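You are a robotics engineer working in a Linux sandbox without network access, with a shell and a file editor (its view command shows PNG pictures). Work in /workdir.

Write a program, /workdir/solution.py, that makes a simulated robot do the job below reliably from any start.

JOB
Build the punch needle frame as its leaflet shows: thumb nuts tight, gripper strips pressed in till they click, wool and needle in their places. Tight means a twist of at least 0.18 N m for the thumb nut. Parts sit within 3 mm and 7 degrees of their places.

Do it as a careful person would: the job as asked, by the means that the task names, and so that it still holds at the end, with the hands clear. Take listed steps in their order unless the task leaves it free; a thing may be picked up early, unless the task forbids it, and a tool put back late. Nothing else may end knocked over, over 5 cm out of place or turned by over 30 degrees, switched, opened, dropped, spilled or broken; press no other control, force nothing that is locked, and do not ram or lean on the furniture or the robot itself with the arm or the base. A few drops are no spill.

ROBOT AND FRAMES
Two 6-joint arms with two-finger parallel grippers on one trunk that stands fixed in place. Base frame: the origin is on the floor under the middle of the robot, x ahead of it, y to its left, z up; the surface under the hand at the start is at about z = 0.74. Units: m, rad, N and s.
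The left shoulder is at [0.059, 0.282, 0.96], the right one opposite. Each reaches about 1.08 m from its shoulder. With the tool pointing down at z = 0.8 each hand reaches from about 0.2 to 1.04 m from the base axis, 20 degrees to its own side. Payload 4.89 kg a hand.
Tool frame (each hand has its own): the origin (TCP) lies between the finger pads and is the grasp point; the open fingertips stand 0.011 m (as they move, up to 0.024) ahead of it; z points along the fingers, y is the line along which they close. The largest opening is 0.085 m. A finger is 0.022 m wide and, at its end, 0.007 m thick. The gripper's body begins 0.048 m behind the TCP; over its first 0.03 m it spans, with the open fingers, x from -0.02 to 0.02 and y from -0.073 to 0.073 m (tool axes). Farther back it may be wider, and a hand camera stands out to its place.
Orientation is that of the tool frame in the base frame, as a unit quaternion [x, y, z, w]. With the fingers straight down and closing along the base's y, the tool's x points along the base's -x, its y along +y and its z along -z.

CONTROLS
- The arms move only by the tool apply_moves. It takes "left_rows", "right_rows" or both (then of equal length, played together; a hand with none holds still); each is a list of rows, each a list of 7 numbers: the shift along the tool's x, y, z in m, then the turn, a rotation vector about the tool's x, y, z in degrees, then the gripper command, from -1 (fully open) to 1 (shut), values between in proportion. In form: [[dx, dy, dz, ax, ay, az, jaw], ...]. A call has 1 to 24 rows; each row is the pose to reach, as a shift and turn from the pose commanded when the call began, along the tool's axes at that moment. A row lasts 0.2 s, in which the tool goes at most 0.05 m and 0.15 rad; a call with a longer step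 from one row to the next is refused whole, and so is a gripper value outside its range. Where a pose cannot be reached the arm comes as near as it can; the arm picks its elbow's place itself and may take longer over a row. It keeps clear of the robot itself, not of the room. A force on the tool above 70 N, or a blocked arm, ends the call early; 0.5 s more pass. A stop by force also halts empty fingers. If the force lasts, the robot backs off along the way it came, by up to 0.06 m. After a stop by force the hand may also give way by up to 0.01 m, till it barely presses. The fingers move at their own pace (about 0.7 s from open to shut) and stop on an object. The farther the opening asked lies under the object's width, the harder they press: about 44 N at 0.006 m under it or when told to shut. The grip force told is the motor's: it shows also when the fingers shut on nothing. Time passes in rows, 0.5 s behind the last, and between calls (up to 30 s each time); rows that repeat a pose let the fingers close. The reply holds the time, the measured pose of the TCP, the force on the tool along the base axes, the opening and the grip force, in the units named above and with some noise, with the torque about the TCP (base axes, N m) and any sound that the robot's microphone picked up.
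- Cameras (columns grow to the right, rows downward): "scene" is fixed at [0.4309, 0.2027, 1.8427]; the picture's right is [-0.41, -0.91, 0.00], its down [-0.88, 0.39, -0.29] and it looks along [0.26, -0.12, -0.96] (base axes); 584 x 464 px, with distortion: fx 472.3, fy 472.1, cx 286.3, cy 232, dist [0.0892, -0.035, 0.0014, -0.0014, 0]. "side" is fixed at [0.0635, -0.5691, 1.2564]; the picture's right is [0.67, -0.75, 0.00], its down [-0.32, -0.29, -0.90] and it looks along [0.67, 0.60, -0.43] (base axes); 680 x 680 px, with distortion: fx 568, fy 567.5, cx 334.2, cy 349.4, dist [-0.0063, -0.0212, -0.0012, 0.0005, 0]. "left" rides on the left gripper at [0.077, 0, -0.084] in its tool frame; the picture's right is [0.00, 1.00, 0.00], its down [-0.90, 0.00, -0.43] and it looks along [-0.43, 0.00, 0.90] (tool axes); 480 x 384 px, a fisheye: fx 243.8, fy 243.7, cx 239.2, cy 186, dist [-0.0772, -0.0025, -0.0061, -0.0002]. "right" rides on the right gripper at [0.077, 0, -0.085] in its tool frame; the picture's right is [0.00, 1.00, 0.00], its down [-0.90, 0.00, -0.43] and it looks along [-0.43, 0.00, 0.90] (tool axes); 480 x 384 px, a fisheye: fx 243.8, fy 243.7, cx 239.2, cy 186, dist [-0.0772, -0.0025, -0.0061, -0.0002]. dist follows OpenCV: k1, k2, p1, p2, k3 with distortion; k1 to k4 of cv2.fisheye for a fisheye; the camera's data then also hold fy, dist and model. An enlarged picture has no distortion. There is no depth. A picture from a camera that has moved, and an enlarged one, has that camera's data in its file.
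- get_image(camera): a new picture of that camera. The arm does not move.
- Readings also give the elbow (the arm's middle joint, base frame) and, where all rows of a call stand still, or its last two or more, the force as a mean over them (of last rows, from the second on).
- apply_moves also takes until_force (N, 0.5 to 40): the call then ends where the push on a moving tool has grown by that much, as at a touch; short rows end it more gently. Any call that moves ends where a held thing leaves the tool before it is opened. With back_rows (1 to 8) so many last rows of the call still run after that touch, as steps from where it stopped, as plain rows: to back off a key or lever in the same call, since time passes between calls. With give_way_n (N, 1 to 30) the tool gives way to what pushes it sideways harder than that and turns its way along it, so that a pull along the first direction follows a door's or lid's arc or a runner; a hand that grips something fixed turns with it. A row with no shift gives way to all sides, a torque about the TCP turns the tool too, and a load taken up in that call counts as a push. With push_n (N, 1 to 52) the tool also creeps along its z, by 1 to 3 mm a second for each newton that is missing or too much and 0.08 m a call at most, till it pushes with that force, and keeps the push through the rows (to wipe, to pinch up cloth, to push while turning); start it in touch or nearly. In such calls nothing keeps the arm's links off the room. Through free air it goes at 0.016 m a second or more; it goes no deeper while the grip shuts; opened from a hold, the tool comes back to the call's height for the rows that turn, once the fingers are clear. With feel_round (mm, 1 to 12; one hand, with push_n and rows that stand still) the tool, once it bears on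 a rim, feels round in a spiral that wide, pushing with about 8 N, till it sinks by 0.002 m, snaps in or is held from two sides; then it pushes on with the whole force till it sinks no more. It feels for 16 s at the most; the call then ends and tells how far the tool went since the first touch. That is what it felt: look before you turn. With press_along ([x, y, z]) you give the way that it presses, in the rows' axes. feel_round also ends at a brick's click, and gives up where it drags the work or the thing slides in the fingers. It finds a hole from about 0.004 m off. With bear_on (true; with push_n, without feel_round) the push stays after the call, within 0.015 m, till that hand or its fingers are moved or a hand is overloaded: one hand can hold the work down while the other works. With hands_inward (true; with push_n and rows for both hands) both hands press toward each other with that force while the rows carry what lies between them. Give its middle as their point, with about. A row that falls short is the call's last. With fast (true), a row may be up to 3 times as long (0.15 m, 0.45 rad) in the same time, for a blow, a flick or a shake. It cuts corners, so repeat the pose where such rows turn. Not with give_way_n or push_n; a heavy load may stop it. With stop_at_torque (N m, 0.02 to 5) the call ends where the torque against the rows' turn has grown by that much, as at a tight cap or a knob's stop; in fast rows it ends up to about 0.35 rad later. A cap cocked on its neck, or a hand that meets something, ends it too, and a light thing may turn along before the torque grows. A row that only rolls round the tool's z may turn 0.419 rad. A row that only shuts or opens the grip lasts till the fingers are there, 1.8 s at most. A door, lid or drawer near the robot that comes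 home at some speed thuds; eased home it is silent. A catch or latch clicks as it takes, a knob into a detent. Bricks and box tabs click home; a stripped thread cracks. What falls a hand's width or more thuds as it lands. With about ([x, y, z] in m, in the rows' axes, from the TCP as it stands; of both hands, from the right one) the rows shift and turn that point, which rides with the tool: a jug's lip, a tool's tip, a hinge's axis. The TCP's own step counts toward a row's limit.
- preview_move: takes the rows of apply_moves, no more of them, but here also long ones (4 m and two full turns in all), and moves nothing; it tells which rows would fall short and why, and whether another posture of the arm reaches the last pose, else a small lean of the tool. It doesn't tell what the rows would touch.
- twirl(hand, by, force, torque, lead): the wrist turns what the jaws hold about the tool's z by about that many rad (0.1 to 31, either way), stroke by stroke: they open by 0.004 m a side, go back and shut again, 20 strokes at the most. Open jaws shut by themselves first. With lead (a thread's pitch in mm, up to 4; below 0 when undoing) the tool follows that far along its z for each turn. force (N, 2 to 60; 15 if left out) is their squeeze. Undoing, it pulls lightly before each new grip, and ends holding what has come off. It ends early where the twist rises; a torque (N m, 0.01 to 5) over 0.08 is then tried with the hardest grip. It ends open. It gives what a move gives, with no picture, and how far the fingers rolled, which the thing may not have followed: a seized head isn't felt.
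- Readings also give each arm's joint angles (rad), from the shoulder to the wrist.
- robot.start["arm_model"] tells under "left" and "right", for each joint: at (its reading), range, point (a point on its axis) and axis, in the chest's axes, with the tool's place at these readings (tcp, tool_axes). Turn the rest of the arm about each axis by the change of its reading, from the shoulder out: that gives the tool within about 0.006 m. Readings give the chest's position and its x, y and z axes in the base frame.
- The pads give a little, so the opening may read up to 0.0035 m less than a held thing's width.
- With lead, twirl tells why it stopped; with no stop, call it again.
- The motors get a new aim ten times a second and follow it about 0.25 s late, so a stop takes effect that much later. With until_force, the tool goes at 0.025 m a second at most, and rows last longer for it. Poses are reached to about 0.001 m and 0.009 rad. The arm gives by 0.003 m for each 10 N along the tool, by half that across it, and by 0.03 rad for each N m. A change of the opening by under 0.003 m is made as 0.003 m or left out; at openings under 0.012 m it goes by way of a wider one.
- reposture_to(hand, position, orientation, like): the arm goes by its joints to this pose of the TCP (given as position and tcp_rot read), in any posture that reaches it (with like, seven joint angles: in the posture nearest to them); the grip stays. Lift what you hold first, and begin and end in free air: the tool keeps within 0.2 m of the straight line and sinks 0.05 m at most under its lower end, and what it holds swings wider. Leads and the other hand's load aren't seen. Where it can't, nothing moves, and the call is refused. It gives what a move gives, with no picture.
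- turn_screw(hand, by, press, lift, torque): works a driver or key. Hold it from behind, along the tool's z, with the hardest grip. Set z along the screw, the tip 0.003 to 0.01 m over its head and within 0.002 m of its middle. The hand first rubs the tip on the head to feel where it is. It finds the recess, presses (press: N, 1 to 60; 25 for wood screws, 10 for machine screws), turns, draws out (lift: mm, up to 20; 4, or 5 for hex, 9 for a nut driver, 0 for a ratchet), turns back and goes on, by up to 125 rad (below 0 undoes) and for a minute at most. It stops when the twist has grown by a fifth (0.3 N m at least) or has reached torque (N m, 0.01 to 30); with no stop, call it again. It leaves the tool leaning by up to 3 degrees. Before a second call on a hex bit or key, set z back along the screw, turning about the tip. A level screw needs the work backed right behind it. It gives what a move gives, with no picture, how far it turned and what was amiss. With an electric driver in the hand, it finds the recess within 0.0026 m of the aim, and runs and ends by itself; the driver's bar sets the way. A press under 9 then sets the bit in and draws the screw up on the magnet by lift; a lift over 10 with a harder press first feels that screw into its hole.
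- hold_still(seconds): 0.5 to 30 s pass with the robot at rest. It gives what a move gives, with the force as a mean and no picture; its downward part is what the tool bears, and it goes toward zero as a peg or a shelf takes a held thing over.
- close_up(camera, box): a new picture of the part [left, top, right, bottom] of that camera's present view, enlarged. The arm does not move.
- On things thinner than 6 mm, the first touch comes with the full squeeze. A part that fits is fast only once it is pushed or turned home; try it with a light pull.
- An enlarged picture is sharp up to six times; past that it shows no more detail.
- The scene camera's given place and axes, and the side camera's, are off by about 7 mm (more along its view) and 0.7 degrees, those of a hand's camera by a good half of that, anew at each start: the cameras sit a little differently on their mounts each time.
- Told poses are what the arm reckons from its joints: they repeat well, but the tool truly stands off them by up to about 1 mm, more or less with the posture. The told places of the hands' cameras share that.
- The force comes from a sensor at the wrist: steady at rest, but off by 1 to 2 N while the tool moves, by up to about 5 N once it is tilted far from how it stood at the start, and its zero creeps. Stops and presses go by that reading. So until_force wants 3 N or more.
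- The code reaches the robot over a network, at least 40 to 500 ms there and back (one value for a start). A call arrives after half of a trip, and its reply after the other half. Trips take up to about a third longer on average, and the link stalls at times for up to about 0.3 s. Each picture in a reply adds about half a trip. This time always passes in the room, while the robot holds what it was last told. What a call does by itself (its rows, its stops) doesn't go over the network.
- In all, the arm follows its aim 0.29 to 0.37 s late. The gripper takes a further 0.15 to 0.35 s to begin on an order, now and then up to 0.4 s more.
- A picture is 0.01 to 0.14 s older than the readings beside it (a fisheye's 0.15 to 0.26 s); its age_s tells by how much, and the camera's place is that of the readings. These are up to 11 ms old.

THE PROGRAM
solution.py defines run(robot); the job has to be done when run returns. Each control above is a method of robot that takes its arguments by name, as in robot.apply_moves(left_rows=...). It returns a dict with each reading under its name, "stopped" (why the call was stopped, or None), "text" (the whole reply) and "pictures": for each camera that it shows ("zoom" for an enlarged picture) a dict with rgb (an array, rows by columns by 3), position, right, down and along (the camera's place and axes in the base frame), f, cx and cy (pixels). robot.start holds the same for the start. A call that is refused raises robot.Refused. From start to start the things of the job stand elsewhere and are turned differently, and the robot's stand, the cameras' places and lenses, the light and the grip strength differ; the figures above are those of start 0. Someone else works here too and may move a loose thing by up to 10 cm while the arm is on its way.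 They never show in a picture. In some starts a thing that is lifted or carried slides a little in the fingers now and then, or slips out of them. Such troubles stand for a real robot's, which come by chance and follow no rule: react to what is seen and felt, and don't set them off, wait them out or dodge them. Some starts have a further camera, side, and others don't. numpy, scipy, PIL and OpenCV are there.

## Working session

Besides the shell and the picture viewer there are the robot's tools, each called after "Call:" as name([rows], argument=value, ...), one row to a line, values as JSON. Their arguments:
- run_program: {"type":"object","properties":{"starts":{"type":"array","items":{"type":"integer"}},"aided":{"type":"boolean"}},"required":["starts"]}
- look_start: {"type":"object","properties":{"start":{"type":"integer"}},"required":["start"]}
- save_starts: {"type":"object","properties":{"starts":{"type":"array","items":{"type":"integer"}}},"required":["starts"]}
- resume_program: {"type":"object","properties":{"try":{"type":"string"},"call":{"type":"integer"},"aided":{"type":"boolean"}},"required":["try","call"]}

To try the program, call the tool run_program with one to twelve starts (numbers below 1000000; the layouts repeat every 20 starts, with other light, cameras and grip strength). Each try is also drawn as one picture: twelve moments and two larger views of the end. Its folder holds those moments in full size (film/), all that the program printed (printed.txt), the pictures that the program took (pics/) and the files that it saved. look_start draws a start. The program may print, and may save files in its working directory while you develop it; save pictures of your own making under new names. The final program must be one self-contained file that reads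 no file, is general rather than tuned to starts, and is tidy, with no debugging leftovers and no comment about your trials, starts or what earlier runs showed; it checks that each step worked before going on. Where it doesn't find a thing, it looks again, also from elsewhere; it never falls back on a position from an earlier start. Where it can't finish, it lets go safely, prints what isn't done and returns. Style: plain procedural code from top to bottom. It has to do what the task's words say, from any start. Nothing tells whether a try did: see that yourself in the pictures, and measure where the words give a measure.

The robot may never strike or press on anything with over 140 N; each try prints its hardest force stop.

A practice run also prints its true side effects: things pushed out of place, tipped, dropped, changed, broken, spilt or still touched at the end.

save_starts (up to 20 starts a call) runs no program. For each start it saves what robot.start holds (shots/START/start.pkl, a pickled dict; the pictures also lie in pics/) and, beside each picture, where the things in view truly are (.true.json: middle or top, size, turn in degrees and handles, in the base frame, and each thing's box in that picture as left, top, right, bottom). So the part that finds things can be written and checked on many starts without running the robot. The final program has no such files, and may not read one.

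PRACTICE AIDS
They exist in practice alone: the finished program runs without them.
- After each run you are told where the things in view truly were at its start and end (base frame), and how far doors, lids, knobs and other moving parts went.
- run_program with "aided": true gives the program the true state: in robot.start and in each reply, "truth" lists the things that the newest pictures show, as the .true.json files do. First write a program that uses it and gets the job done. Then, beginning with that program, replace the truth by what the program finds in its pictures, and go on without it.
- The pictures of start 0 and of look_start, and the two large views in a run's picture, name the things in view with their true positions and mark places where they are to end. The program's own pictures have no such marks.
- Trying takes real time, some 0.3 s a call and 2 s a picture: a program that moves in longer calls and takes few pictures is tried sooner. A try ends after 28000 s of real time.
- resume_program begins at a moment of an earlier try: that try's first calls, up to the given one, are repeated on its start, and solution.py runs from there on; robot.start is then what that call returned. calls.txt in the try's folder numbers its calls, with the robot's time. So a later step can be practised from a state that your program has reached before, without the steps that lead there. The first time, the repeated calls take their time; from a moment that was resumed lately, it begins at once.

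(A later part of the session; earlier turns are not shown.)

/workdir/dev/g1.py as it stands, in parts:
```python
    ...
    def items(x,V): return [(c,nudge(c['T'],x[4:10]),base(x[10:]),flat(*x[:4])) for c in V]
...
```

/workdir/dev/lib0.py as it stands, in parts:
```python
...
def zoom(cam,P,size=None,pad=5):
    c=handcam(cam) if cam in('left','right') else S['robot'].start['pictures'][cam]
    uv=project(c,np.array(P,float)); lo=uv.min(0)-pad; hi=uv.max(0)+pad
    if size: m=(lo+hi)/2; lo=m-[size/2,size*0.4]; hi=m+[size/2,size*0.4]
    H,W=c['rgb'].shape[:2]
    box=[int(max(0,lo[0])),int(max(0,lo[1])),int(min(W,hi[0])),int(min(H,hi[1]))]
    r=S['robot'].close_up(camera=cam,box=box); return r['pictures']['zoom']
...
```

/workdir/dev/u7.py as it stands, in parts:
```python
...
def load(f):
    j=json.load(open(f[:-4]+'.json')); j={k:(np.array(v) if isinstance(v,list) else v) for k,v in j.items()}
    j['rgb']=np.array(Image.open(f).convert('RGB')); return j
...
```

Call:
run_program(starts=[199,189,190,191,192,195,196,197,198,219,200,213])

```text
start 199: the program ran to its end; ended at 2068 s after 923 calls; force stops 0; side effects: none; picture: runs/044_start199/film.png
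truly, at the start (base frame, m): frame base middle [0.804, 0.163, 0.763], turned -89.0 degrees; frame leg middle [0.635, -0.238, 0.813], turned -93.0 degrees; frame leg middle [0.707, -0.242, 0.813], turned -93.0 degrees; frame leg middle [0.779, -0.245, 0.813], turned -93.0 degrees; frame leg middle [0.851, -0.249, 0.813], turned -93.0 degrees; long rail middle [0.779, 0.597, 0.756], turned -2.0 degrees; long rail middle [0.777, 0.539, 0.756], turned -2.0 degrees; short rail middle [0.775, 0.481, 0.756], turned -2.0 degrees; short rail middle [0.774, 0.423, 0.756], turned -2.0 degrees; wool spindle middle [0.848, -0.149, 0.791], turned -93.0 degrees; rug wool cake middle [0.59, 0.046, 0.767], turned 41.0 degrees; rug needle middle [0.845, -0.193, 0.809], turned -93.0 degrees; thumb nut middle [0.56, 0.246, 0.748], turned -25.0 degrees; thumb nut middle [0.616, 0.246, 0.754], turned -95.0 degrees; thumb nut middle [0.62, 0.202, 0.754], turned 96.0 degrees; thumb nut middle [0.601, 0.305, 0.754], turned 70.0 degrees
truly, at the end (base frame, m): frame base middle [0.803, 0.163, 0.763], turned -89.0 degrees; frame leg middle [0.719, 0.079, 0.809], turned -92.0 degrees; frame leg middle [0.717, 0.309, 0.809], turned -91.0 degrees; frame leg middle [0.889, 0.08, 0.809], turned -1.0 degrees; frame leg middle [0.887, 0.31, 0.809], turned 179.0 degrees; long rail middle [0.718, 0.194, 0.849], turned -89.0 degrees; long rail middle [0.888, 0.196, 0.849], turned -89.0 degrees; short rail middle [0.802, 0.31, 0.849], turned 1.0 degrees; short rail middle [0.804, 0.08, 0.849], turned 1.0 degrees; wool spindle middle [0.864, 0.028, 0.787], turned -30.0 degrees; rug wool cake middle [0.864, 0.028, 0.785], turned -20.0 degrees; rug needle middle [0.745, 0.027, 0.809], turned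 -119.0 degrees; thumb nut middle [0.719, 0.079, 0.867], turned -73.0 degrees; thumb nut middle [0.887, 0.31, 0.867], turned -56.0 degrees; thumb nut middle [0.889, 0.08, 0.867], turned 48.0 degrees; thumb nut middle [0.717, 0.309, 0.867], turned 48.0 degrees
Setback: the fingers met something on their way to the short rail.
The frame is built.

start 189: the program ran to its end; ended at 2179 s after 933 calls; force stops 0; side effects: none; picture: runs/044_start189/film.png
truly, at the start (base frame, m): frame base middle [0.782, 0.21, 0.763], turned -90.0 degrees; frame leg middle [0.651, -0.223, 0.813], turned -82.0 degrees; frame leg middle [0.722, -0.213, 0.813], turned -82.0 degrees; frame leg middle [0.793, -0.203, 0.813], turned -82.0 degrees; frame leg middle [0.865, -0.193, 0.813], turned -82.0 degrees; long rail middle [0.743, 0.62, 0.756], turned -4.0 degrees; long rail middle [0.74, 0.562, 0.756], turned -4.0 degrees; short rail middle [0.736, 0.504, 0.756], turned -4.0 degrees; short rail middle [0.732, 0.447, 0.756], turned -4.0 degrees; wool spindle middle [0.843, -0.095, 0.791], turned -82.0 degrees; rug wool cake middle [0.616, 0.079, 0.767], turned -36.0 degrees; rug needle middle [0.849, -0.14, 0.809], turned -82.0 degrees; thumb nut middle [0.611, 0.334, 0.754], turned -3.0 degrees; thumb nut middle [0.6, 0.244, 0.754], turned -149.0 degrees; thumb nut middle [0.553, 0.312, 0.748], turned 71.0 degrees; thumb nut middle [0.615, 0.154, 0.754], turned 24.0 degrees
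truly, at the end (base frame, m): frame base middle [0.782, 0.211, 0.763], turned -90.0 degrees; frame leg middle [0.697, 0.129, 0.809], turned -92.0 degrees; frame leg middle [0.698, 0.359, 0.809], turned -92.0 degrees; frame leg middle [0.866, 0.127, 0.809], turned -2.0 degrees; frame leg middle [0.868, 0.357, 0.809], turned -3.0 degrees; long rail middle [0.697, 0.244, 0.849], turned -90.0 degrees; long rail middle [0.868, 0.243, 0.849], turned -91.0 degrees; short rail middle [0.783, 0.359, 0.849], turned 0.0 degrees; short rail middle [0.781, 0.128, 0.849], turned 0.0 degrees; wool spindle middle [0.84, 0.075, 0.787], turned -31.0 degrees; rug wool cake middle [0.839, 0.075, 0.785], turned -98.0 degrees; rug needle middle [0.721, 0.076, 0.809], turned -120.0 degrees; thumb nut middle [0.868, 0.357, 0.867], turned -22.0 degrees; thumb nut middle [0.698, 0.359, 0.867], turned -167.0 degrees; thumb nut middle [0.697, 0.129, 0.867], turned 48.0 degrees; thumb nut middle [0.866, 0.127, 0.867], turned 0.0 degrees
Setback: the long rail has slipped out.
Setback: the fingers missed the short strip.
The frame is built.

start 190: the program ran to its end; ended at 2249 s after 908 calls; force stops 0; side effects: none; picture: runs/044_start190/film.png
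truly, at the start (base frame, m): frame base middle [0.795, 0.103, 0.763], turned -89.0 degrees; frame leg middle [0.624, -0.295, 0.813], turned -90.0 degrees; frame leg middle [0.696, -0.295, 0.813], turned -90.0 degrees; frame leg middle [0.768, -0.295, 0.813], turned -90.0 degrees; frame leg middle [0.84, -0.295, 0.813], turned -90.0 degrees; long rail middle [0.76, 0.522, 0.756], turned 1.0 degrees; long rail middle [0.761, 0.464, 0.756], turned 1.0 degrees; short rail middle [0.761, 0.406, 0.756], turned 1.0 degrees; short rail middle [0.762, 0.348, 0.756], turned 1.0 degrees; wool spindle middle [0.832, -0.195, 0.791], turned -90.0 degrees; rug wool cake middle [0.6, 0.002, 0.767], turned -93.0 degrees; rug needle middle [0.832, -0.24, 0.809], turned -90.0 degrees; thumb nut middle [0.612, 0.257, 0.754], turned -93.0 degrees; thumb nut middle [0.609, 0.199, 0.754], turned -93.0 degrees; thumb nut middle [0.606, 0.141, 0.754], turned -93.0 degrees; thumb nut middle [0.603, 0.083, 0.754], turned -93.0 degrees
truly, at the end (base frame, m): frame base middle [0.796, 0.104, 0.763], turned -89.0 degrees; frame leg middle [0.713, 0.018, 0.809], turned -90.0 degrees; frame leg middle [0.707, 0.249, 0.809], turned -90.0 degrees; frame leg middle [0.882, 0.022, 0.809], turned -91.0 degrees; frame leg middle [0.877, 0.252, 0.809], turned -1.0 degrees; long rail middle [0.709, 0.134, 0.849], turned -89.0 degrees; long rail middle [0.881, 0.138, 0.849], turned -89.0 degrees; short rail middle [0.793, 0.251, 0.849], turned 1.0 degrees; short rail middle [0.797, 0.021, 0.849], turned 2.0 degrees; wool spindle middle [0.858, -0.03, 0.787], turned -119.0 degrees; rug wool cake middle [0.858, -0.03, 0.785], turned 148.0 degrees; rug needle middle [0.739, -0.033, 0.809], turned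 -119.0 degrees; thumb nut middle [0.877, 0.252, 0.867], turned -110.0 degrees; thumb nut middle [0.707, 0.249, 0.867], turned -111.0 degrees; thumb nut middle [0.713, 0.018, 0.867], turned -110.0 degrees; thumb nut middle [0.882, 0.022, 0.867], turned -111.0 degrees
The frame is built.

start 191: the program ran to its end; ended at 1958 s after 871 calls; force stops 0; side effects: none; picture: runs/044_start191/film.png
truly, at the start (base frame, m): frame base middle [0.689, 0.204, 0.763], turned -89.0 degrees; frame leg middle [0.512, -0.218, 0.813], turned -86.0 degrees; frame leg middle [0.584, -0.213, 0.813], turned -86.0 degrees; frame leg middle [0.656, -0.208, 0.813], turned -86.0 degrees; frame leg middle [0.728, -0.203, 0.813], turned -86.0 degrees; long rail middle [0.631, 0.665, 0.756], turned 14.0 degrees; long rail middle [0.645, 0.609, 0.756], turned 14.0 degrees; short rail middle [0.66, 0.553, 0.756], turned 14.0 degrees; short rail middle [0.674, 0.497, 0.756], turned 14.0 degrees; wool spindle middle [0.713, -0.104, 0.791], turned -86.0 degrees; rug wool cake middle [0.51, 0.09, 0.767], turned -90.0 degrees; rug needle middle [0.716, -0.149, 0.809], turned -86.0 degrees; thumb nut middle [0.51, 0.345, 0.754], turned -90.0 degrees; thumb nut middle [0.453, 0.321, 0.748], turned -106.0 degrees; thumb nut middle [0.51, 0.229, 0.754], turned -90.0 degrees; thumb nut middle [0.51, 0.171, 0.754], turned -90.0 degrees
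truly, at the end (base frame, m): frame base middle [0.69, 0.203, 0.763], turned -89.0 degrees; frame leg middle [0.607, 0.118, 0.809], turned -90.0 degrees; frame leg middle [0.602, 0.349, 0.809], turned 0.0 degrees; frame leg middle [0.776, 0.122, 0.809], turned -91.0 degrees; frame leg middle [0.771, 0.352, 0.809], turned -1.0 degrees; long rail middle [0.603, 0.234, 0.849], turned -89.0 degrees; long rail middle [0.774, 0.238, 0.849], turned -89.0 degrees; short rail middle [0.686, 0.351, 0.849], turned 1.0 degrees; short rail middle [0.691, 0.121, 0.849], turned 2.0 degrees; wool spindle middle [0.752, 0.07, 0.787], turned -59.0 degrees; rug wool cake middle [0.752, 0.07, 0.785], turned -149.0 degrees; rug needle middle [0.633, 0.067, 0.809], turned -88.0 degrees; thumb nut middle [0.771, 0.352, 0.867], turned -103.0 degrees; thumb nut middle [0.602, 0.349, 0.867], turned -124.0 degrees; thumb nut middle [0.607, 0.118, 0.867], turned -138.0 degrees; thumb nut middle [0.776, 0.122, 0.867], turned -105.0 degrees
The frame is built.

start 192: the program ran to its end; ended at 2037 s after 902 calls; force stops 0; side effects: none; picture: runs/044_start192/film.png
truly, at the start (base frame, m): frame base middle [0.801, 0.206, 0.763], turned -88.0 degrees; frame leg middle [0.607, -0.198, 0.813], turned -91.0 degrees; frame leg middle [0.679, -0.199, 0.813], turned -91.0 degrees; frame leg middle [0.751, -0.2, 0.813], turned -91.0 degrees; frame leg middle [0.823, -0.201, 0.813], turned -91.0 degrees; long rail middle [0.725, 0.618, 0.756], turned 2.0 degrees; long rail middle [0.728, 0.56, 0.756], turned 2.0 degrees; short rail middle [0.73, 0.502, 0.756], turned 2.0 degrees; short rail middle [0.733, 0.445, 0.756], turned 2.0 degrees; wool spindle middle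 [0.817, -0.101, 0.791], turned -91.0 degrees; rug wool cake middle [0.61, 0.09, 0.767], turned -90.0 degrees; rug needle middle [0.816, -0.146, 0.809], turned -91.0 degrees; thumb nut middle [0.61, 0.345, 0.754], turned -90.0 degrees; thumb nut middle [0.624, 0.302, 0.754], turned -8.0 degrees; thumb nut middle [0.593, 0.186, 0.754], turned -156.0 degrees; thumb nut middle [0.553, 0.326, 0.748], turned -129.0 degrees
truly, at the end (base frame, m): frame base middle [0.799, 0.207, 0.763], turned -89.0 degrees; frame leg middle [0.716, 0.122, 0.809], turned -91.0 degrees; frame leg middle [0.711, 0.352, 0.809], turned -90.0 degrees; frame leg middle [0.886, 0.126, 0.809], turned -91.0 degrees; frame leg middle [0.881, 0.356, 0.809], turned -1.0 degrees; long rail middle [0.714, 0.237, 0.849], turned -89.0 degrees; long rail middle [0.884, 0.242, 0.849], turned -89.0 degrees; short rail middle [0.796, 0.354, 0.849], turned 2.0 degrees; short rail middle [0.802, 0.124, 0.849], turned 2.0 degrees; wool spindle middle [0.863, 0.073, 0.787], turned -56.0 degrees; rug wool cake middle [0.863, 0.074, 0.785], turned -148.0 degrees; rug needle middle [0.742, 0.07, 0.809], turned -118.0 degrees; thumb nut middle [0.711, 0.352, 0.867], turned -107.0 degrees; thumb nut middle [0.881, 0.356, 0.867], turned 4.0 degrees; thumb nut middle [0.886, 0.126, 0.867], turned -176.0 degrees; thumb nut middle [0.716, 0.122, 0.867], turned 179.0 degrees
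The frame is built.

start 195: the program ran to its end; ended at 2551 s after 958 calls; force stops 0; side effects: none; picture: runs/044_start195/film.png
truly, at the start (base frame, m): frame base middle [0.644, 0.106, 0.763], turned -90.0 degrees; frame leg middle [0.47, -0.303, 0.813], turned -90.0 degrees; frame leg middle [0.542, -0.302, 0.813], turned -90.0 degrees; frame leg middle [0.614, -0.302, 0.813], turned -90.0 degrees; frame leg middle [0.686, -0.302, 0.813], turned -90.0 degrees; long rail middle [0.592, 0.545, 0.756], turned 5.0 degrees; long rail middle [0.597, 0.487, 0.756], turned 5.0 degrees; short rail middle [0.602, 0.429, 0.756], turned 5.0 degrees; short rail middle [0.607, 0.371, 0.756], turned 5.0 degrees; wool spindle middle [0.678, -0.202, 0.791], turned -90.0 degrees; rug wool cake middle [0.433, -0.009, 0.767], turned -92.0 degrees; rug needle middle [0.678, -0.247, 0.809], turned -90.0 degrees; thumb nut middle [0.44, 0.246, 0.754], turned -92.0 degrees; thumb nut middle [0.439, 0.188, 0.754], turned -92.0 degrees; thumb nut middle [0.437, 0.13, 0.754], turned -92.0 degrees; thumb nut middle [0.437, 0.05, 0.754], turned -23.0 degrees
truly, at the end (base frame, m): frame base middle [0.641, 0.109, 0.763], turned -91.0 degrees; frame leg middle [0.555, 0.027, 0.809], turned -93.0 degrees; frame leg middle [0.558, 0.257, 0.809], turned -3.0 degrees; frame leg middle [0.725, 0.025, 0.809], turned -93.0 degrees; frame leg middle [0.728, 0.255, 0.809], turned -3.0 degrees; long rail middle [0.556, 0.142, 0.849], turned -91.0 degrees; long rail middle [0.726, 0.14, 0.849], turned -91.0 degrees; short rail middle [0.643, 0.257, 0.849], turned -1.0 degrees; short rail middle [0.639, 0.026, 0.849], turned -1.0 degrees; wool spindle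 middle [0.699, -0.027, 0.787], turned -63.0 degrees; rug wool cake middle [0.699, -0.026, 0.785], turned -152.0 degrees; rug needle middle [0.579, -0.025, 0.809], turned -121.0 degrees; thumb nut middle [0.728, 0.255, 0.867], turned -111.0 degrees; thumb nut middle [0.558, 0.257, 0.867], turned -114.0 degrees; thumb nut middle [0.555, 0.027, 0.867], turned -110.0 degrees; thumb nut middle [0.725, 0.025, 0.867], turned -70.0 degrees
Setback: the long strip cannot be put there as it is held.
The frame is built.

start 196: the program ran to its end; ended at 2587 s after 1000 calls; force stops 0; side effects: none; picture: runs/044_start196/film.png
truly, at the start (base frame, m): frame base middle [0.682, 0.21, 0.763], turned -90.0 degrees; frame leg middle [0.524, -0.195, 0.813], turned -90.0 degrees; frame leg middle [0.596, -0.195, 0.813], turned -90.0 degrees; frame leg middle [0.668, -0.195, 0.813], turned -90.0 degrees; frame leg middle [0.74, -0.195, 0.813], turned -90.0 degrees; long rail middle [0.615, 0.651, 0.756], turned -6.0 degrees; long rail middle [0.61, 0.593, 0.756], turned -6.0 degrees; short rail middle [0.604, 0.535, 0.756], turned -6.0 degrees; short rail middle [0.598, 0.478, 0.756], turned -6.0 degrees; wool spindle middle [0.732, -0.095, 0.791], turned -90.0 degrees; rug wool cake middle [0.487, 0.087, 0.767], turned -91.0 degrees; rug needle middle [0.732, -0.14, 0.809], turned -90.0 degrees; thumb nut middle [0.491, 0.342, 0.754], turned -91.0 degrees; thumb nut middle [0.49, 0.284, 0.754], turned -91.0 degrees; thumb nut middle [0.489, 0.226, 0.754], turned -91.0 degrees; thumb nut middle [0.49, 0.18, 0.754], turned 144.0 degrees
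truly, at the end (base frame, m): frame base middle [0.677, 0.209, 0.763], turned -89.0 degrees; frame leg middle [0.593, 0.125, 0.809], turned -92.0 degrees; frame leg middle [0.591, 0.355, 0.809], turned -91.0 degrees; frame leg middle [0.763, 0.127, 0.809], turned -92.0 degrees; frame leg middle [0.761, 0.357, 0.809], turned -1.0 degrees; long rail middle [0.592, 0.24, 0.849], turned -89.0 degrees; long rail middle [0.762, 0.243, 0.849], turned -89.0 degrees; short rail middle [0.676, 0.357, 0.849], turned 1.0 degrees; short rail middle [0.678, 0.126, 0.849], turned 1.0 degrees; wool spindle middle [0.739, 0.075, 0.787], turned -59.0 degrees; rug wool cake middle [0.738, 0.076, 0.785], turned -154.0 degrees; rug needle middle [0.619, 0.073, 0.809], turned -96.0 degrees; thumb nut middle [0.761, 0.357, 0.867], turned -110.0 degrees; thumb nut middle [0.591, 0.355, 0.867], turned -111.0 degrees; thumb nut middle [0.593, 0.125, 0.867], turned -140.0 degrees; thumb nut middle [0.763, 0.127, 0.867], turned -173.0 degrees
Setback: the long strip cannot be put there as it is held.
The frame is built.

start 197: the program ran to its end; ended at 2235 s after 884 calls; force stops 0; side effects: none; picture: runs/044_start197/film.png
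truly, at the start (base frame, m): frame base middle [0.638, 0.158, 0.763], turned -89.0 degrees; frame leg middle [0.465, -0.249, 0.813], turned -89.0 degrees; frame leg middle [0.537, -0.248, 0.813], turned -89.0 degrees; frame leg middle [0.609, -0.246, 0.813], turned -89.0 degrees; frame leg middle [0.681, -0.245, 0.813], turned -89.0 degrees; long rail middle [0.59, 0.611, 0.756], turned -12.0 degrees; long rail middle [0.578, 0.555, 0.756], turned -12.0 degrees; short rail middle [0.486, 0.507, 0.756], turned 167.0 degrees; short rail middle [0.553, 0.442, 0.756], turned -12.0 degrees; wool spindle middle [0.671, -0.145, 0.791], turned -89.0 degrees; rug wool cake middle [0.455, 0.032, 0.767], turned -88.0 degrees; rug needle middle [0.672, -0.19, 0.809], turned -89.0 degrees; thumb nut middle [0.446, 0.287, 0.754], turned -88.0 degrees; thumb nut middle [0.448, 0.229, 0.754], turned -88.0 degrees; thumb nut middle [0.45, 0.171, 0.754], turned -88.0 degrees; thumb nut middle [0.452, 0.113, 0.754], turned -88.0 degrees
truly, at the end (base frame, m): frame base middle [0.637, 0.158, 0.763], turned -89.0 degrees; frame leg middle [0.554, 0.074, 0.809], turned -90.0 degrees; frame leg middle [0.549, 0.303, 0.809], turned 0.0 degrees; frame leg middle [0.724, 0.077, 0.809], turned -90.0 degrees; frame leg middle [0.719, 0.307, 0.809], turned 0.0 degrees; long rail middle [0.551, 0.189, 0.849], turned -89.0 degrees; long rail middle [0.722, 0.193, 0.849], turned -89.0 degrees; short rail middle [0.634, 0.306, 0.849], turned -179.0 degrees; short rail middle [0.639, 0.076, 0.849], turned 2.0 degrees; wool spindle middle [0.7, 0.025, 0.787], turned -59.0 degrees; rug wool cake middle [0.7, 0.025, 0.785], turned -146.0 degrees; rug needle middle [0.58, 0.022, 0.809],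 turned -91.0 degrees; thumb nut middle [0.719, 0.307, 0.867], turned -104.0 degrees; thumb nut middle [0.549, 0.303, 0.867], turned -104.0 degrees; thumb nut middle [0.554, 0.074, 0.867], turned -133.0 degrees; thumb nut middle [0.724, 0.077, 0.867], turned -107.0 degrees
Setback: the fingers missed the nut.
The frame is built.

start 198: the program ran to its end; ended at 2159 s after 889 calls; force stops 0; side effects: none; picture: runs/044_start198/film.png
truly, at the start (base frame, m): frame base middle [0.749, 0.114, 0.763], turned -90.0 degrees; frame leg middle [0.595, -0.296, 0.813], turned -89.0 degrees; frame leg middle [0.667, -0.295, 0.813], turned -89.0 degrees; frame leg middle [0.739, -0.294, 0.813], turned -89.0 degrees; frame leg middle [0.811, -0.292, 0.813], turned -89.0 degrees; long rail middle [0.712, 0.536, 0.756], turned -9.0 degrees; long rail middle [0.703, 0.478, 0.756], turned -9.0 degrees; short rail middle [0.694, 0.421, 0.756], turned -9.0 degrees; short rail middle [0.685, 0.364, 0.756], turned -9.0 degrees; wool spindle middle [0.801, -0.192, 0.791], turned -89.0 degrees; rug wool cake middle [0.553, -0.004, 0.767], turned -91.0 degrees; rug needle middle [0.802, -0.237, 0.809], turned -89.0 degrees; thumb nut middle [0.558, 0.265, 0.754], turned 11.0 degrees; thumb nut middle [0.558, 0.193, 0.754], turned -91.0 degrees; thumb nut middle [0.547, 0.15, 0.754], turned 81.0 degrees; thumb nut middle [0.555, 0.077, 0.754], turned -91.0 degrees
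truly, at the end (base frame, m): frame base middle [0.747, 0.115, 0.763], turned -91.0 degrees; frame leg middle [0.661, 0.033, 0.809], turned -93.0 degrees; frame leg middle [0.664, 0.263, 0.809], turned -93.0 degrees; frame leg middle [0.831, 0.031, 0.809], turned -93.0 degrees; frame leg middle [0.834, 0.26, 0.809], turned -3.0 degrees; long rail middle [0.662, 0.147, 0.849], turned -91.0 degrees; long rail middle [0.833, 0.146, 0.849], turned -91.0 degrees; short rail middle [0.749, 0.261, 0.849], turned -1.0 degrees; short rail middle [0.746, 0.031, 0.849], turned -1.0 degrees; wool spindle middle [0.805, -0.021, 0.787], turned -121.0 degrees; rug wool cake middle [0.805, -0.02, 0.785], turned -152.0 degrees; rug needle middle [0.686, -0.02, 0.809], turned -120.0 degrees; thumb nut middle [0.834, 0.26, 0.867], turned 82.0 degrees; thumb nut middle [0.664, 0.263, 0.867], turned -138.0 degrees; thumb nut middle [0.661, 0.033, 0.867], turned 65.0 degrees; thumb nut middle [0.831, 0.031, 0.867], turned -108.0 degrees
The frame is built.

start 219: the program ran to its end; ended at 2040 s after 889 calls; force stops 0; side effects: none; picture: runs/044_start219/film.png
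truly, at the start (base frame, m): frame base middle [0.804, 0.163, 0.763], turned -89.0 degrees; frame leg middle [0.635, -0.238, 0.813], turned -93.0 degrees; frame leg middle [0.707, -0.242, 0.813], turned -93.0 degrees; frame leg middle [0.779, -0.245, 0.813], turned -93.0 degrees; frame leg middle [0.851, -0.249, 0.813], turned -93.0 degrees; long rail middle [0.779, 0.597, 0.756], turned -2.0 degrees; long rail middle [0.777, 0.539, 0.756], turned -2.0 degrees; short rail middle [0.775, 0.481, 0.756], turned -2.0 degrees; short rail middle [0.774, 0.423, 0.756], turned -2.0 degrees; wool spindle middle [0.848, -0.149, 0.791], turned -93.0 degrees; rug wool cake middle [0.59, 0.046, 0.767], turned 41.0 degrees; rug needle middle [0.845, -0.193, 0.809], turned -93.0 degrees; thumb nut middle [0.56, 0.246, 0.748], turned -25.0 degrees; thumb nut middle [0.616, 0.246, 0.754], turned -95.0 degrees; thumb nut middle [0.62, 0.202, 0.754], turned 96.0 degrees; thumb nut middle [0.601, 0.305, 0.754], turned 70.0 degrees
truly, at the end (base frame, m): frame base middle [0.803, 0.163, 0.763], turned -90.0 degrees; frame leg middle [0.718, 0.08, 0.809], turned -91.0 degrees; frame leg middle [0.717, 0.31, 0.809], turned -91.0 degrees; frame leg middle [0.889, 0.081, 0.809], turned -91.0 degrees; frame leg middle [0.887, 0.311, 0.809], turned 179.0 degrees; long rail middle [0.717, 0.195, 0.849], turned -90.0 degrees; long rail middle [0.888, 0.196, 0.849], turned -90.0 degrees; short rail middle [0.801, 0.311, 0.849], turned 0.0 degrees; short rail middle [0.803, 0.081, 0.849], turned 0.0 degrees; wool spindle middle [0.864, 0.029, 0.787], turned -29.0 degrees; rug wool cake middle [0.864, 0.029, 0.785], turned -18.0 degrees; rug needle middle [0.744, 0.028, 0.809], turned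 -120.0 degrees; thumb nut middle [0.718, 0.08, 0.867], turned -70.0 degrees; thumb nut middle [0.887, 0.311, 0.867], turned -82.0 degrees; thumb nut middle [0.889, 0.081, 0.867], turned 64.0 degrees; thumb nut middle [0.717, 0.31, 0.867], turned 53.0 degrees
Setback: the fingers met something on their way to the nut.
The frame is built.

start 200: the program ran to its end; ended at 1984 s after 892 calls; force stops 0; side effects: none; picture: runs/044_start200/film.png
truly, at the start (base frame, m): frame base middle [0.799, 0.06, 0.763], turned -88.0 degrees; frame leg middle [0.61, -0.349, 0.813], turned -90.0 degrees; frame leg middle [0.682, -0.349, 0.813], turned -90.0 degrees; frame leg middle [0.754, -0.348, 0.813], turned -90.0 degrees; frame leg middle [0.826, -0.348, 0.813], turned -90.0 degrees; long rail middle [0.754, 0.491, 0.756], turned -11.0 degrees; long rail middle [0.743, 0.434, 0.756], turned -11.0 degrees; short rail middle [0.721, 0.389, 0.756], turned 166.0 degrees; short rail middle [0.721, 0.321, 0.756], turned -11.0 degrees; wool spindle middle [0.818, -0.248, 0.791], turned -90.0 degrees; rug wool cake middle [0.609, -0.042, 0.767], turned -59.0 degrees; rug needle middle [0.818, -0.293, 0.809], turned -90.0 degrees; thumb nut middle [0.623, 0.197, 0.754], turned -94.0 degrees; thumb nut middle [0.561, 0.1, 0.748], turned 41.0 degrees; thumb nut middle [0.638, 0.106, 0.754], turned 159.0 degrees; thumb nut middle [0.612, 0.024, 0.754], turned -94.0 degrees
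truly, at the end (base frame, m): frame base middle [0.8, 0.061, 0.763], turned -88.0 degrees; frame leg middle [0.718, -0.025, 0.809], turned -90.0 degrees; frame leg middle [0.71, 0.204, 0.809], turned -89.0 degrees; frame leg middle [0.888, -0.019, 0.809], turned -89.0 degrees; frame leg middle [0.879, 0.211, 0.809], turned 0.0 degrees; long rail middle [0.713, 0.088, 0.849], turned -88.0 degrees; long rail middle [0.883, 0.097, 0.849], turned -88.0 degrees; short rail middle [0.794, 0.207, 0.849], turned -177.0 degrees; short rail middle [0.802, -0.022, 0.849], turned 3.0 degrees; wool spindle middle [0.865, -0.072, 0.787], turned -147.0 degrees; rug wool cake middle [0.864, -0.071, 0.785], turned -177.0 degrees; rug needle middle [0.745, -0.077, 0.809], turned -28.0 degrees; thumb nut middle [0.879, 0.211, 0.867], turned -170.0 degrees; thumb nut middle [0.718, -0.025, 0.867], turned -5.0 degrees; thumb nut middle [0.71, 0.204, 0.867], turned 144.0 degrees; thumb nut middle [0.888, -0.019, 0.867], turned -105.0 degrees
Setback: the fingers met something on their way to the long rail.
The frame is built.

start 213: the program ran to its end; ended at 2702 s after 1069 calls; force stops 0; side effects: none; picture: runs/044_start213/film.png
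truly, at the start (base frame, m): frame base middle [0.787, 0.218, 0.763], turned -91.0 degrees; frame leg middle [0.657, -0.194, 0.813], turned -91.0 degrees; frame leg middle [0.729, -0.195, 0.813], turned -91.0 degrees; frame leg middle [0.801, -0.195, 0.813], turned -91.0 degrees; frame leg middle [0.873, -0.196, 0.813], turned -91.0 degrees; long rail middle [0.718, 0.645, 0.756], turned -2.0 degrees; long rail middle [0.716, 0.587, 0.756], turned -2.0 degrees; short rail middle [0.713, 0.529, 0.756], turned -2.0 degrees; short rail middle [0.711, 0.471, 0.756], turned -2.0 degrees; wool spindle middle [0.866, -0.096, 0.791], turned -91.0 degrees; rug wool cake middle [0.6, 0.068, 0.767], turned -70.0 degrees; rug needle middle [0.866, -0.141, 0.809], turned -91.0 degrees; thumb nut middle [0.613, 0.349, 0.754], turned 103.0 degrees; thumb nut middle [0.609, 0.28, 0.754], turned -90.0 degrees; thumb nut middle [0.609, 0.222, 0.754], turned -90.0 degrees; thumb nut middle [0.608, 0.164, 0.754], turned -90.0 degrees
truly, at the end (base frame, m): frame base middle [0.786, 0.218, 0.763], turned -91.0 degrees; frame leg middle [0.7, 0.136, 0.809], turned -93.0 degrees; frame leg middle [0.703, 0.366, 0.809], turned -91.0 degrees; frame leg middle [0.87, 0.134, 0.809], turned -3.0 degrees; frame leg middle [0.873, 0.364, 0.809], turned 177.0 degrees; long rail middle [0.701, 0.251, 0.849], turned -91.0 degrees; long rail middle [0.872, 0.25, 0.849], turned -91.0 degrees; short rail middle [0.788, 0.365, 0.849], turned -1.0 degrees; short rail middle [0.786, 0.135, 0.849], turned 0.0 degrees; wool spindle middle [0.844, 0.082, 0.787], turned -60.0 degrees; rug wool cake middle [0.843, 0.082, 0.785], turned -136.0 degrees; rug needle middle [0.724, 0.084, 0.809], turned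 -121.0 degrees; thumb nut middle [0.873, 0.364, 0.867], turned -5.0 degrees; thumb nut middle [0.703, 0.366, 0.867], turned -106.0 degrees; thumb nut middle [0.7, 0.136, 0.867], turned -109.0 degrees; thumb nut middle [0.87, 0.134, 0.867], turned -110.0 degrees
Setback: the long rail has slipped out.
Setback: the fingertips did not find what they were to slide.
Setback: the short strip does not click in.
The frame is built.
```

```bash
cd /workdir && md5sum solution.py final_c.py runs/044_start213/solution.py && cat dev/ends.py && ls runs/044_start213/film
```

```text
ac3b7006e0f9af8d45bab98cafab81f3  solution.py
ac3b7006e0f9af8d45bab98cafab81f3  final_c.py
ac3b7006e0f9af8d45bab98cafab81f3  runs/044_start213/solution.py
import sys,glob,json,cv2,numpy as np
B={145:(.629,.108),146:(.766,.161),147:(.628,.113),148:(.787,.011),149:(.782,.21),150:(.794,.104),151:(.69,.203),152:(.801,.208),153:(.787,.217),155:(.643,.104),156:(.682,.21),157:(.635,.159)}
ims=[]
for s,(x,y) in B.items():
    f=sorted(glob.glob('/workdir/runs/036_start%d/pics/*zoom.png'%s),key=lambda f:int(f.split('/')[-1].split('_')[0]))[-1]
    c=json.load(open(f[:-3]+'json')); im=cv2.imread(f)
    g=np.stack(np.meshgrid(np.linspace(y+.2,y-.22,420),np.linspace(x+.16,x-.16,320)),-1); P=np.dstack([g[...,1],g[...,0],0*g[...,0]+.855])-c['position']
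    z=P@c['along']; u=P@c['right']/z*c['f']+c['cx']; v=P@c['down']/z*c['f']+c['cy']
    o=cv2.remap(im,np.float32(u),np.float32(v),cv2.INTER_CUBIC); cv2.putText(o,str(s),(4,18),0,.6,(0,255,255),2); ims.append(o)
cv2.imwrite('/tmp/s.png',np.vstack([np.hstack(ims[i:i+3]) for i in range(0,12,3)]))
00_0s.png
01_47s.png
02_150s.png
03_237s.png
04_372s.png
05_575s.png
06_896s.png
07_1108s.png
08_1369s.png
09_1691s.png
10_2210s.png
11_2702s.png
```

View /workdir/runs/044_start213/film.png

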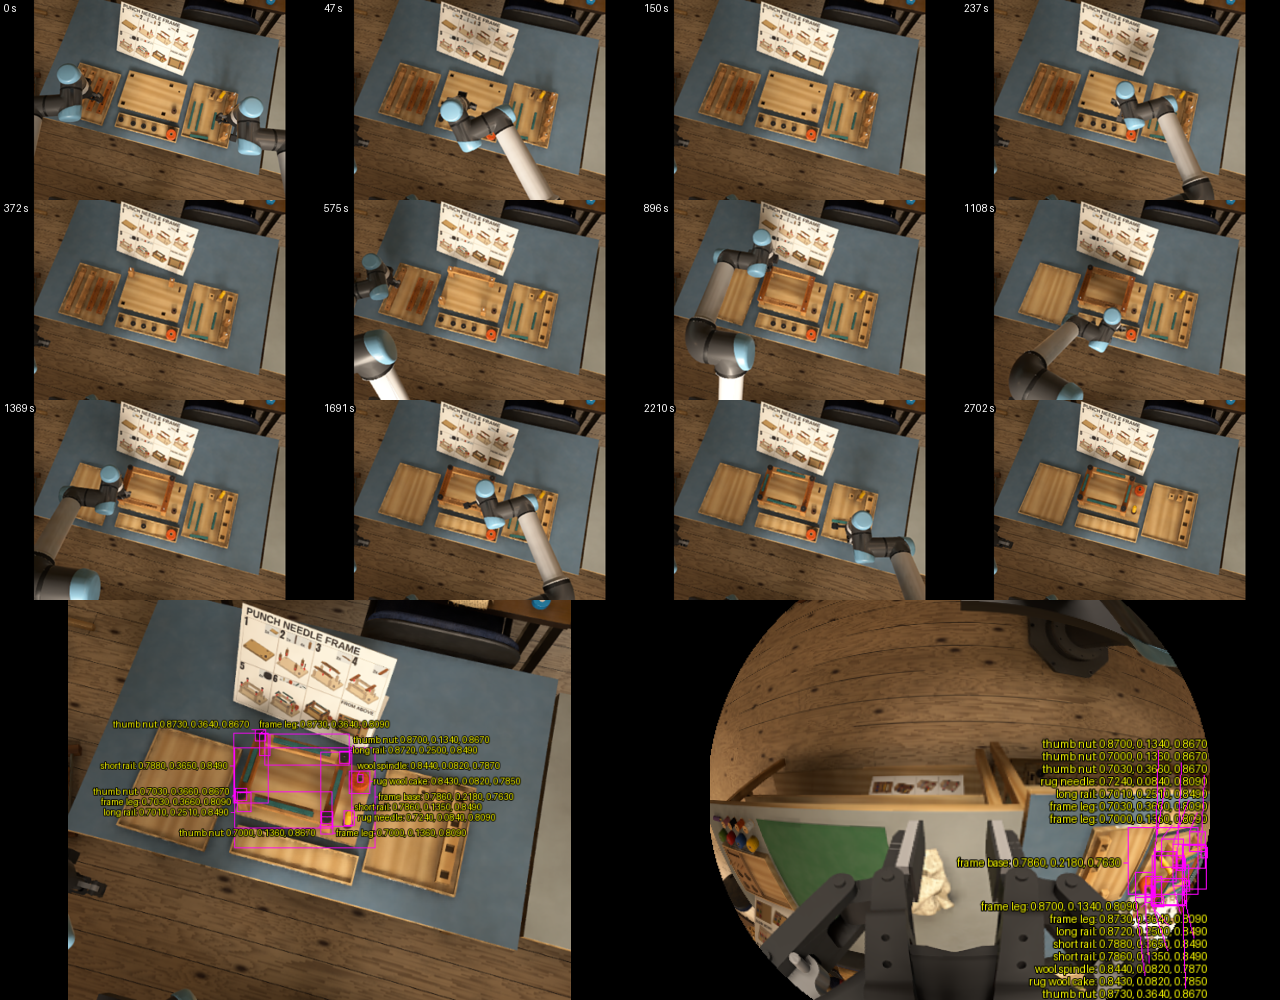

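```bash
cd /workdir && cat > dev/ends2.py <<'EOF'
import sys,glob,json,cv2,numpy as np
B={199:(.803,.163),189:(.782,.211),190:(.796,.104),191:(.69,.203),192:(.799,.207),195:(.641,.109),196:(.677,.209),197:(.637,.158),198:(.747,.115),219:(.803,.163),200:(.8,.061),213:(.786,.218)}
ims=[];ends=[]
for s,(x,y) in B.items():
    fs=sorted(glob.glob('/workdir/runs/044_start%d/pics/*zoom.png'%s),key=lambda f:int(f.split('/')[-1].split('_')[0]))
    best=None
    for f in fs[-4:]:
        c=json.load(open(f[:-3]+'json')); im=cv2.imread(f)
        g=np.stack(np.meshgrid(np.linspace(y+.2,y-.22,525),np.linspace(x+.14,x-.14,350)),-1); P=np.dstack([g[...,1],g[...,0],0*g[...,0]+.862])-c['position']
        z=P@c['along']; u=P@c['right']/z*c['f']+c['cx']; v=P@c['down']/z*c['f']+c['cy']
        cov=((u>0)&(v>0)&(u<im.shape[1])&(v<im.shape[0])).mean()
        if best is None or cov>=best[0]-0.02: best=(cov,cv2.remap(im,np.float32(u),np.float32(v),cv2.INTER_CUBIC))
    o=best[1]; cv2.putText(o,str(s),(4,18),0,.6,(0,255,255),2); ims.append(o)
    e=cv2.imread(sorted(glob.glob('/workdir/runs/044_start%d/film/*.png'%s))[-1]); e=cv2.resize(e,(525,417),interpolation=cv2.INTER_CUBIC); cv2.putText(e,str(s),(4,18),0,.6,(0,255,255),2); ends.append(e)
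cv2.imwrite('/tmp/s.png',np.vstack([np.hstack(ims[i:i+3]) for i in range(0,12,3)]))
cv2.imwrite('/tmp/e.png',np.vstack([np.hstack(ends[i:i+3]) for i in range(0,12,3)]))
EOF
python3 dev/ends2.py
```

```text
(no output)
```

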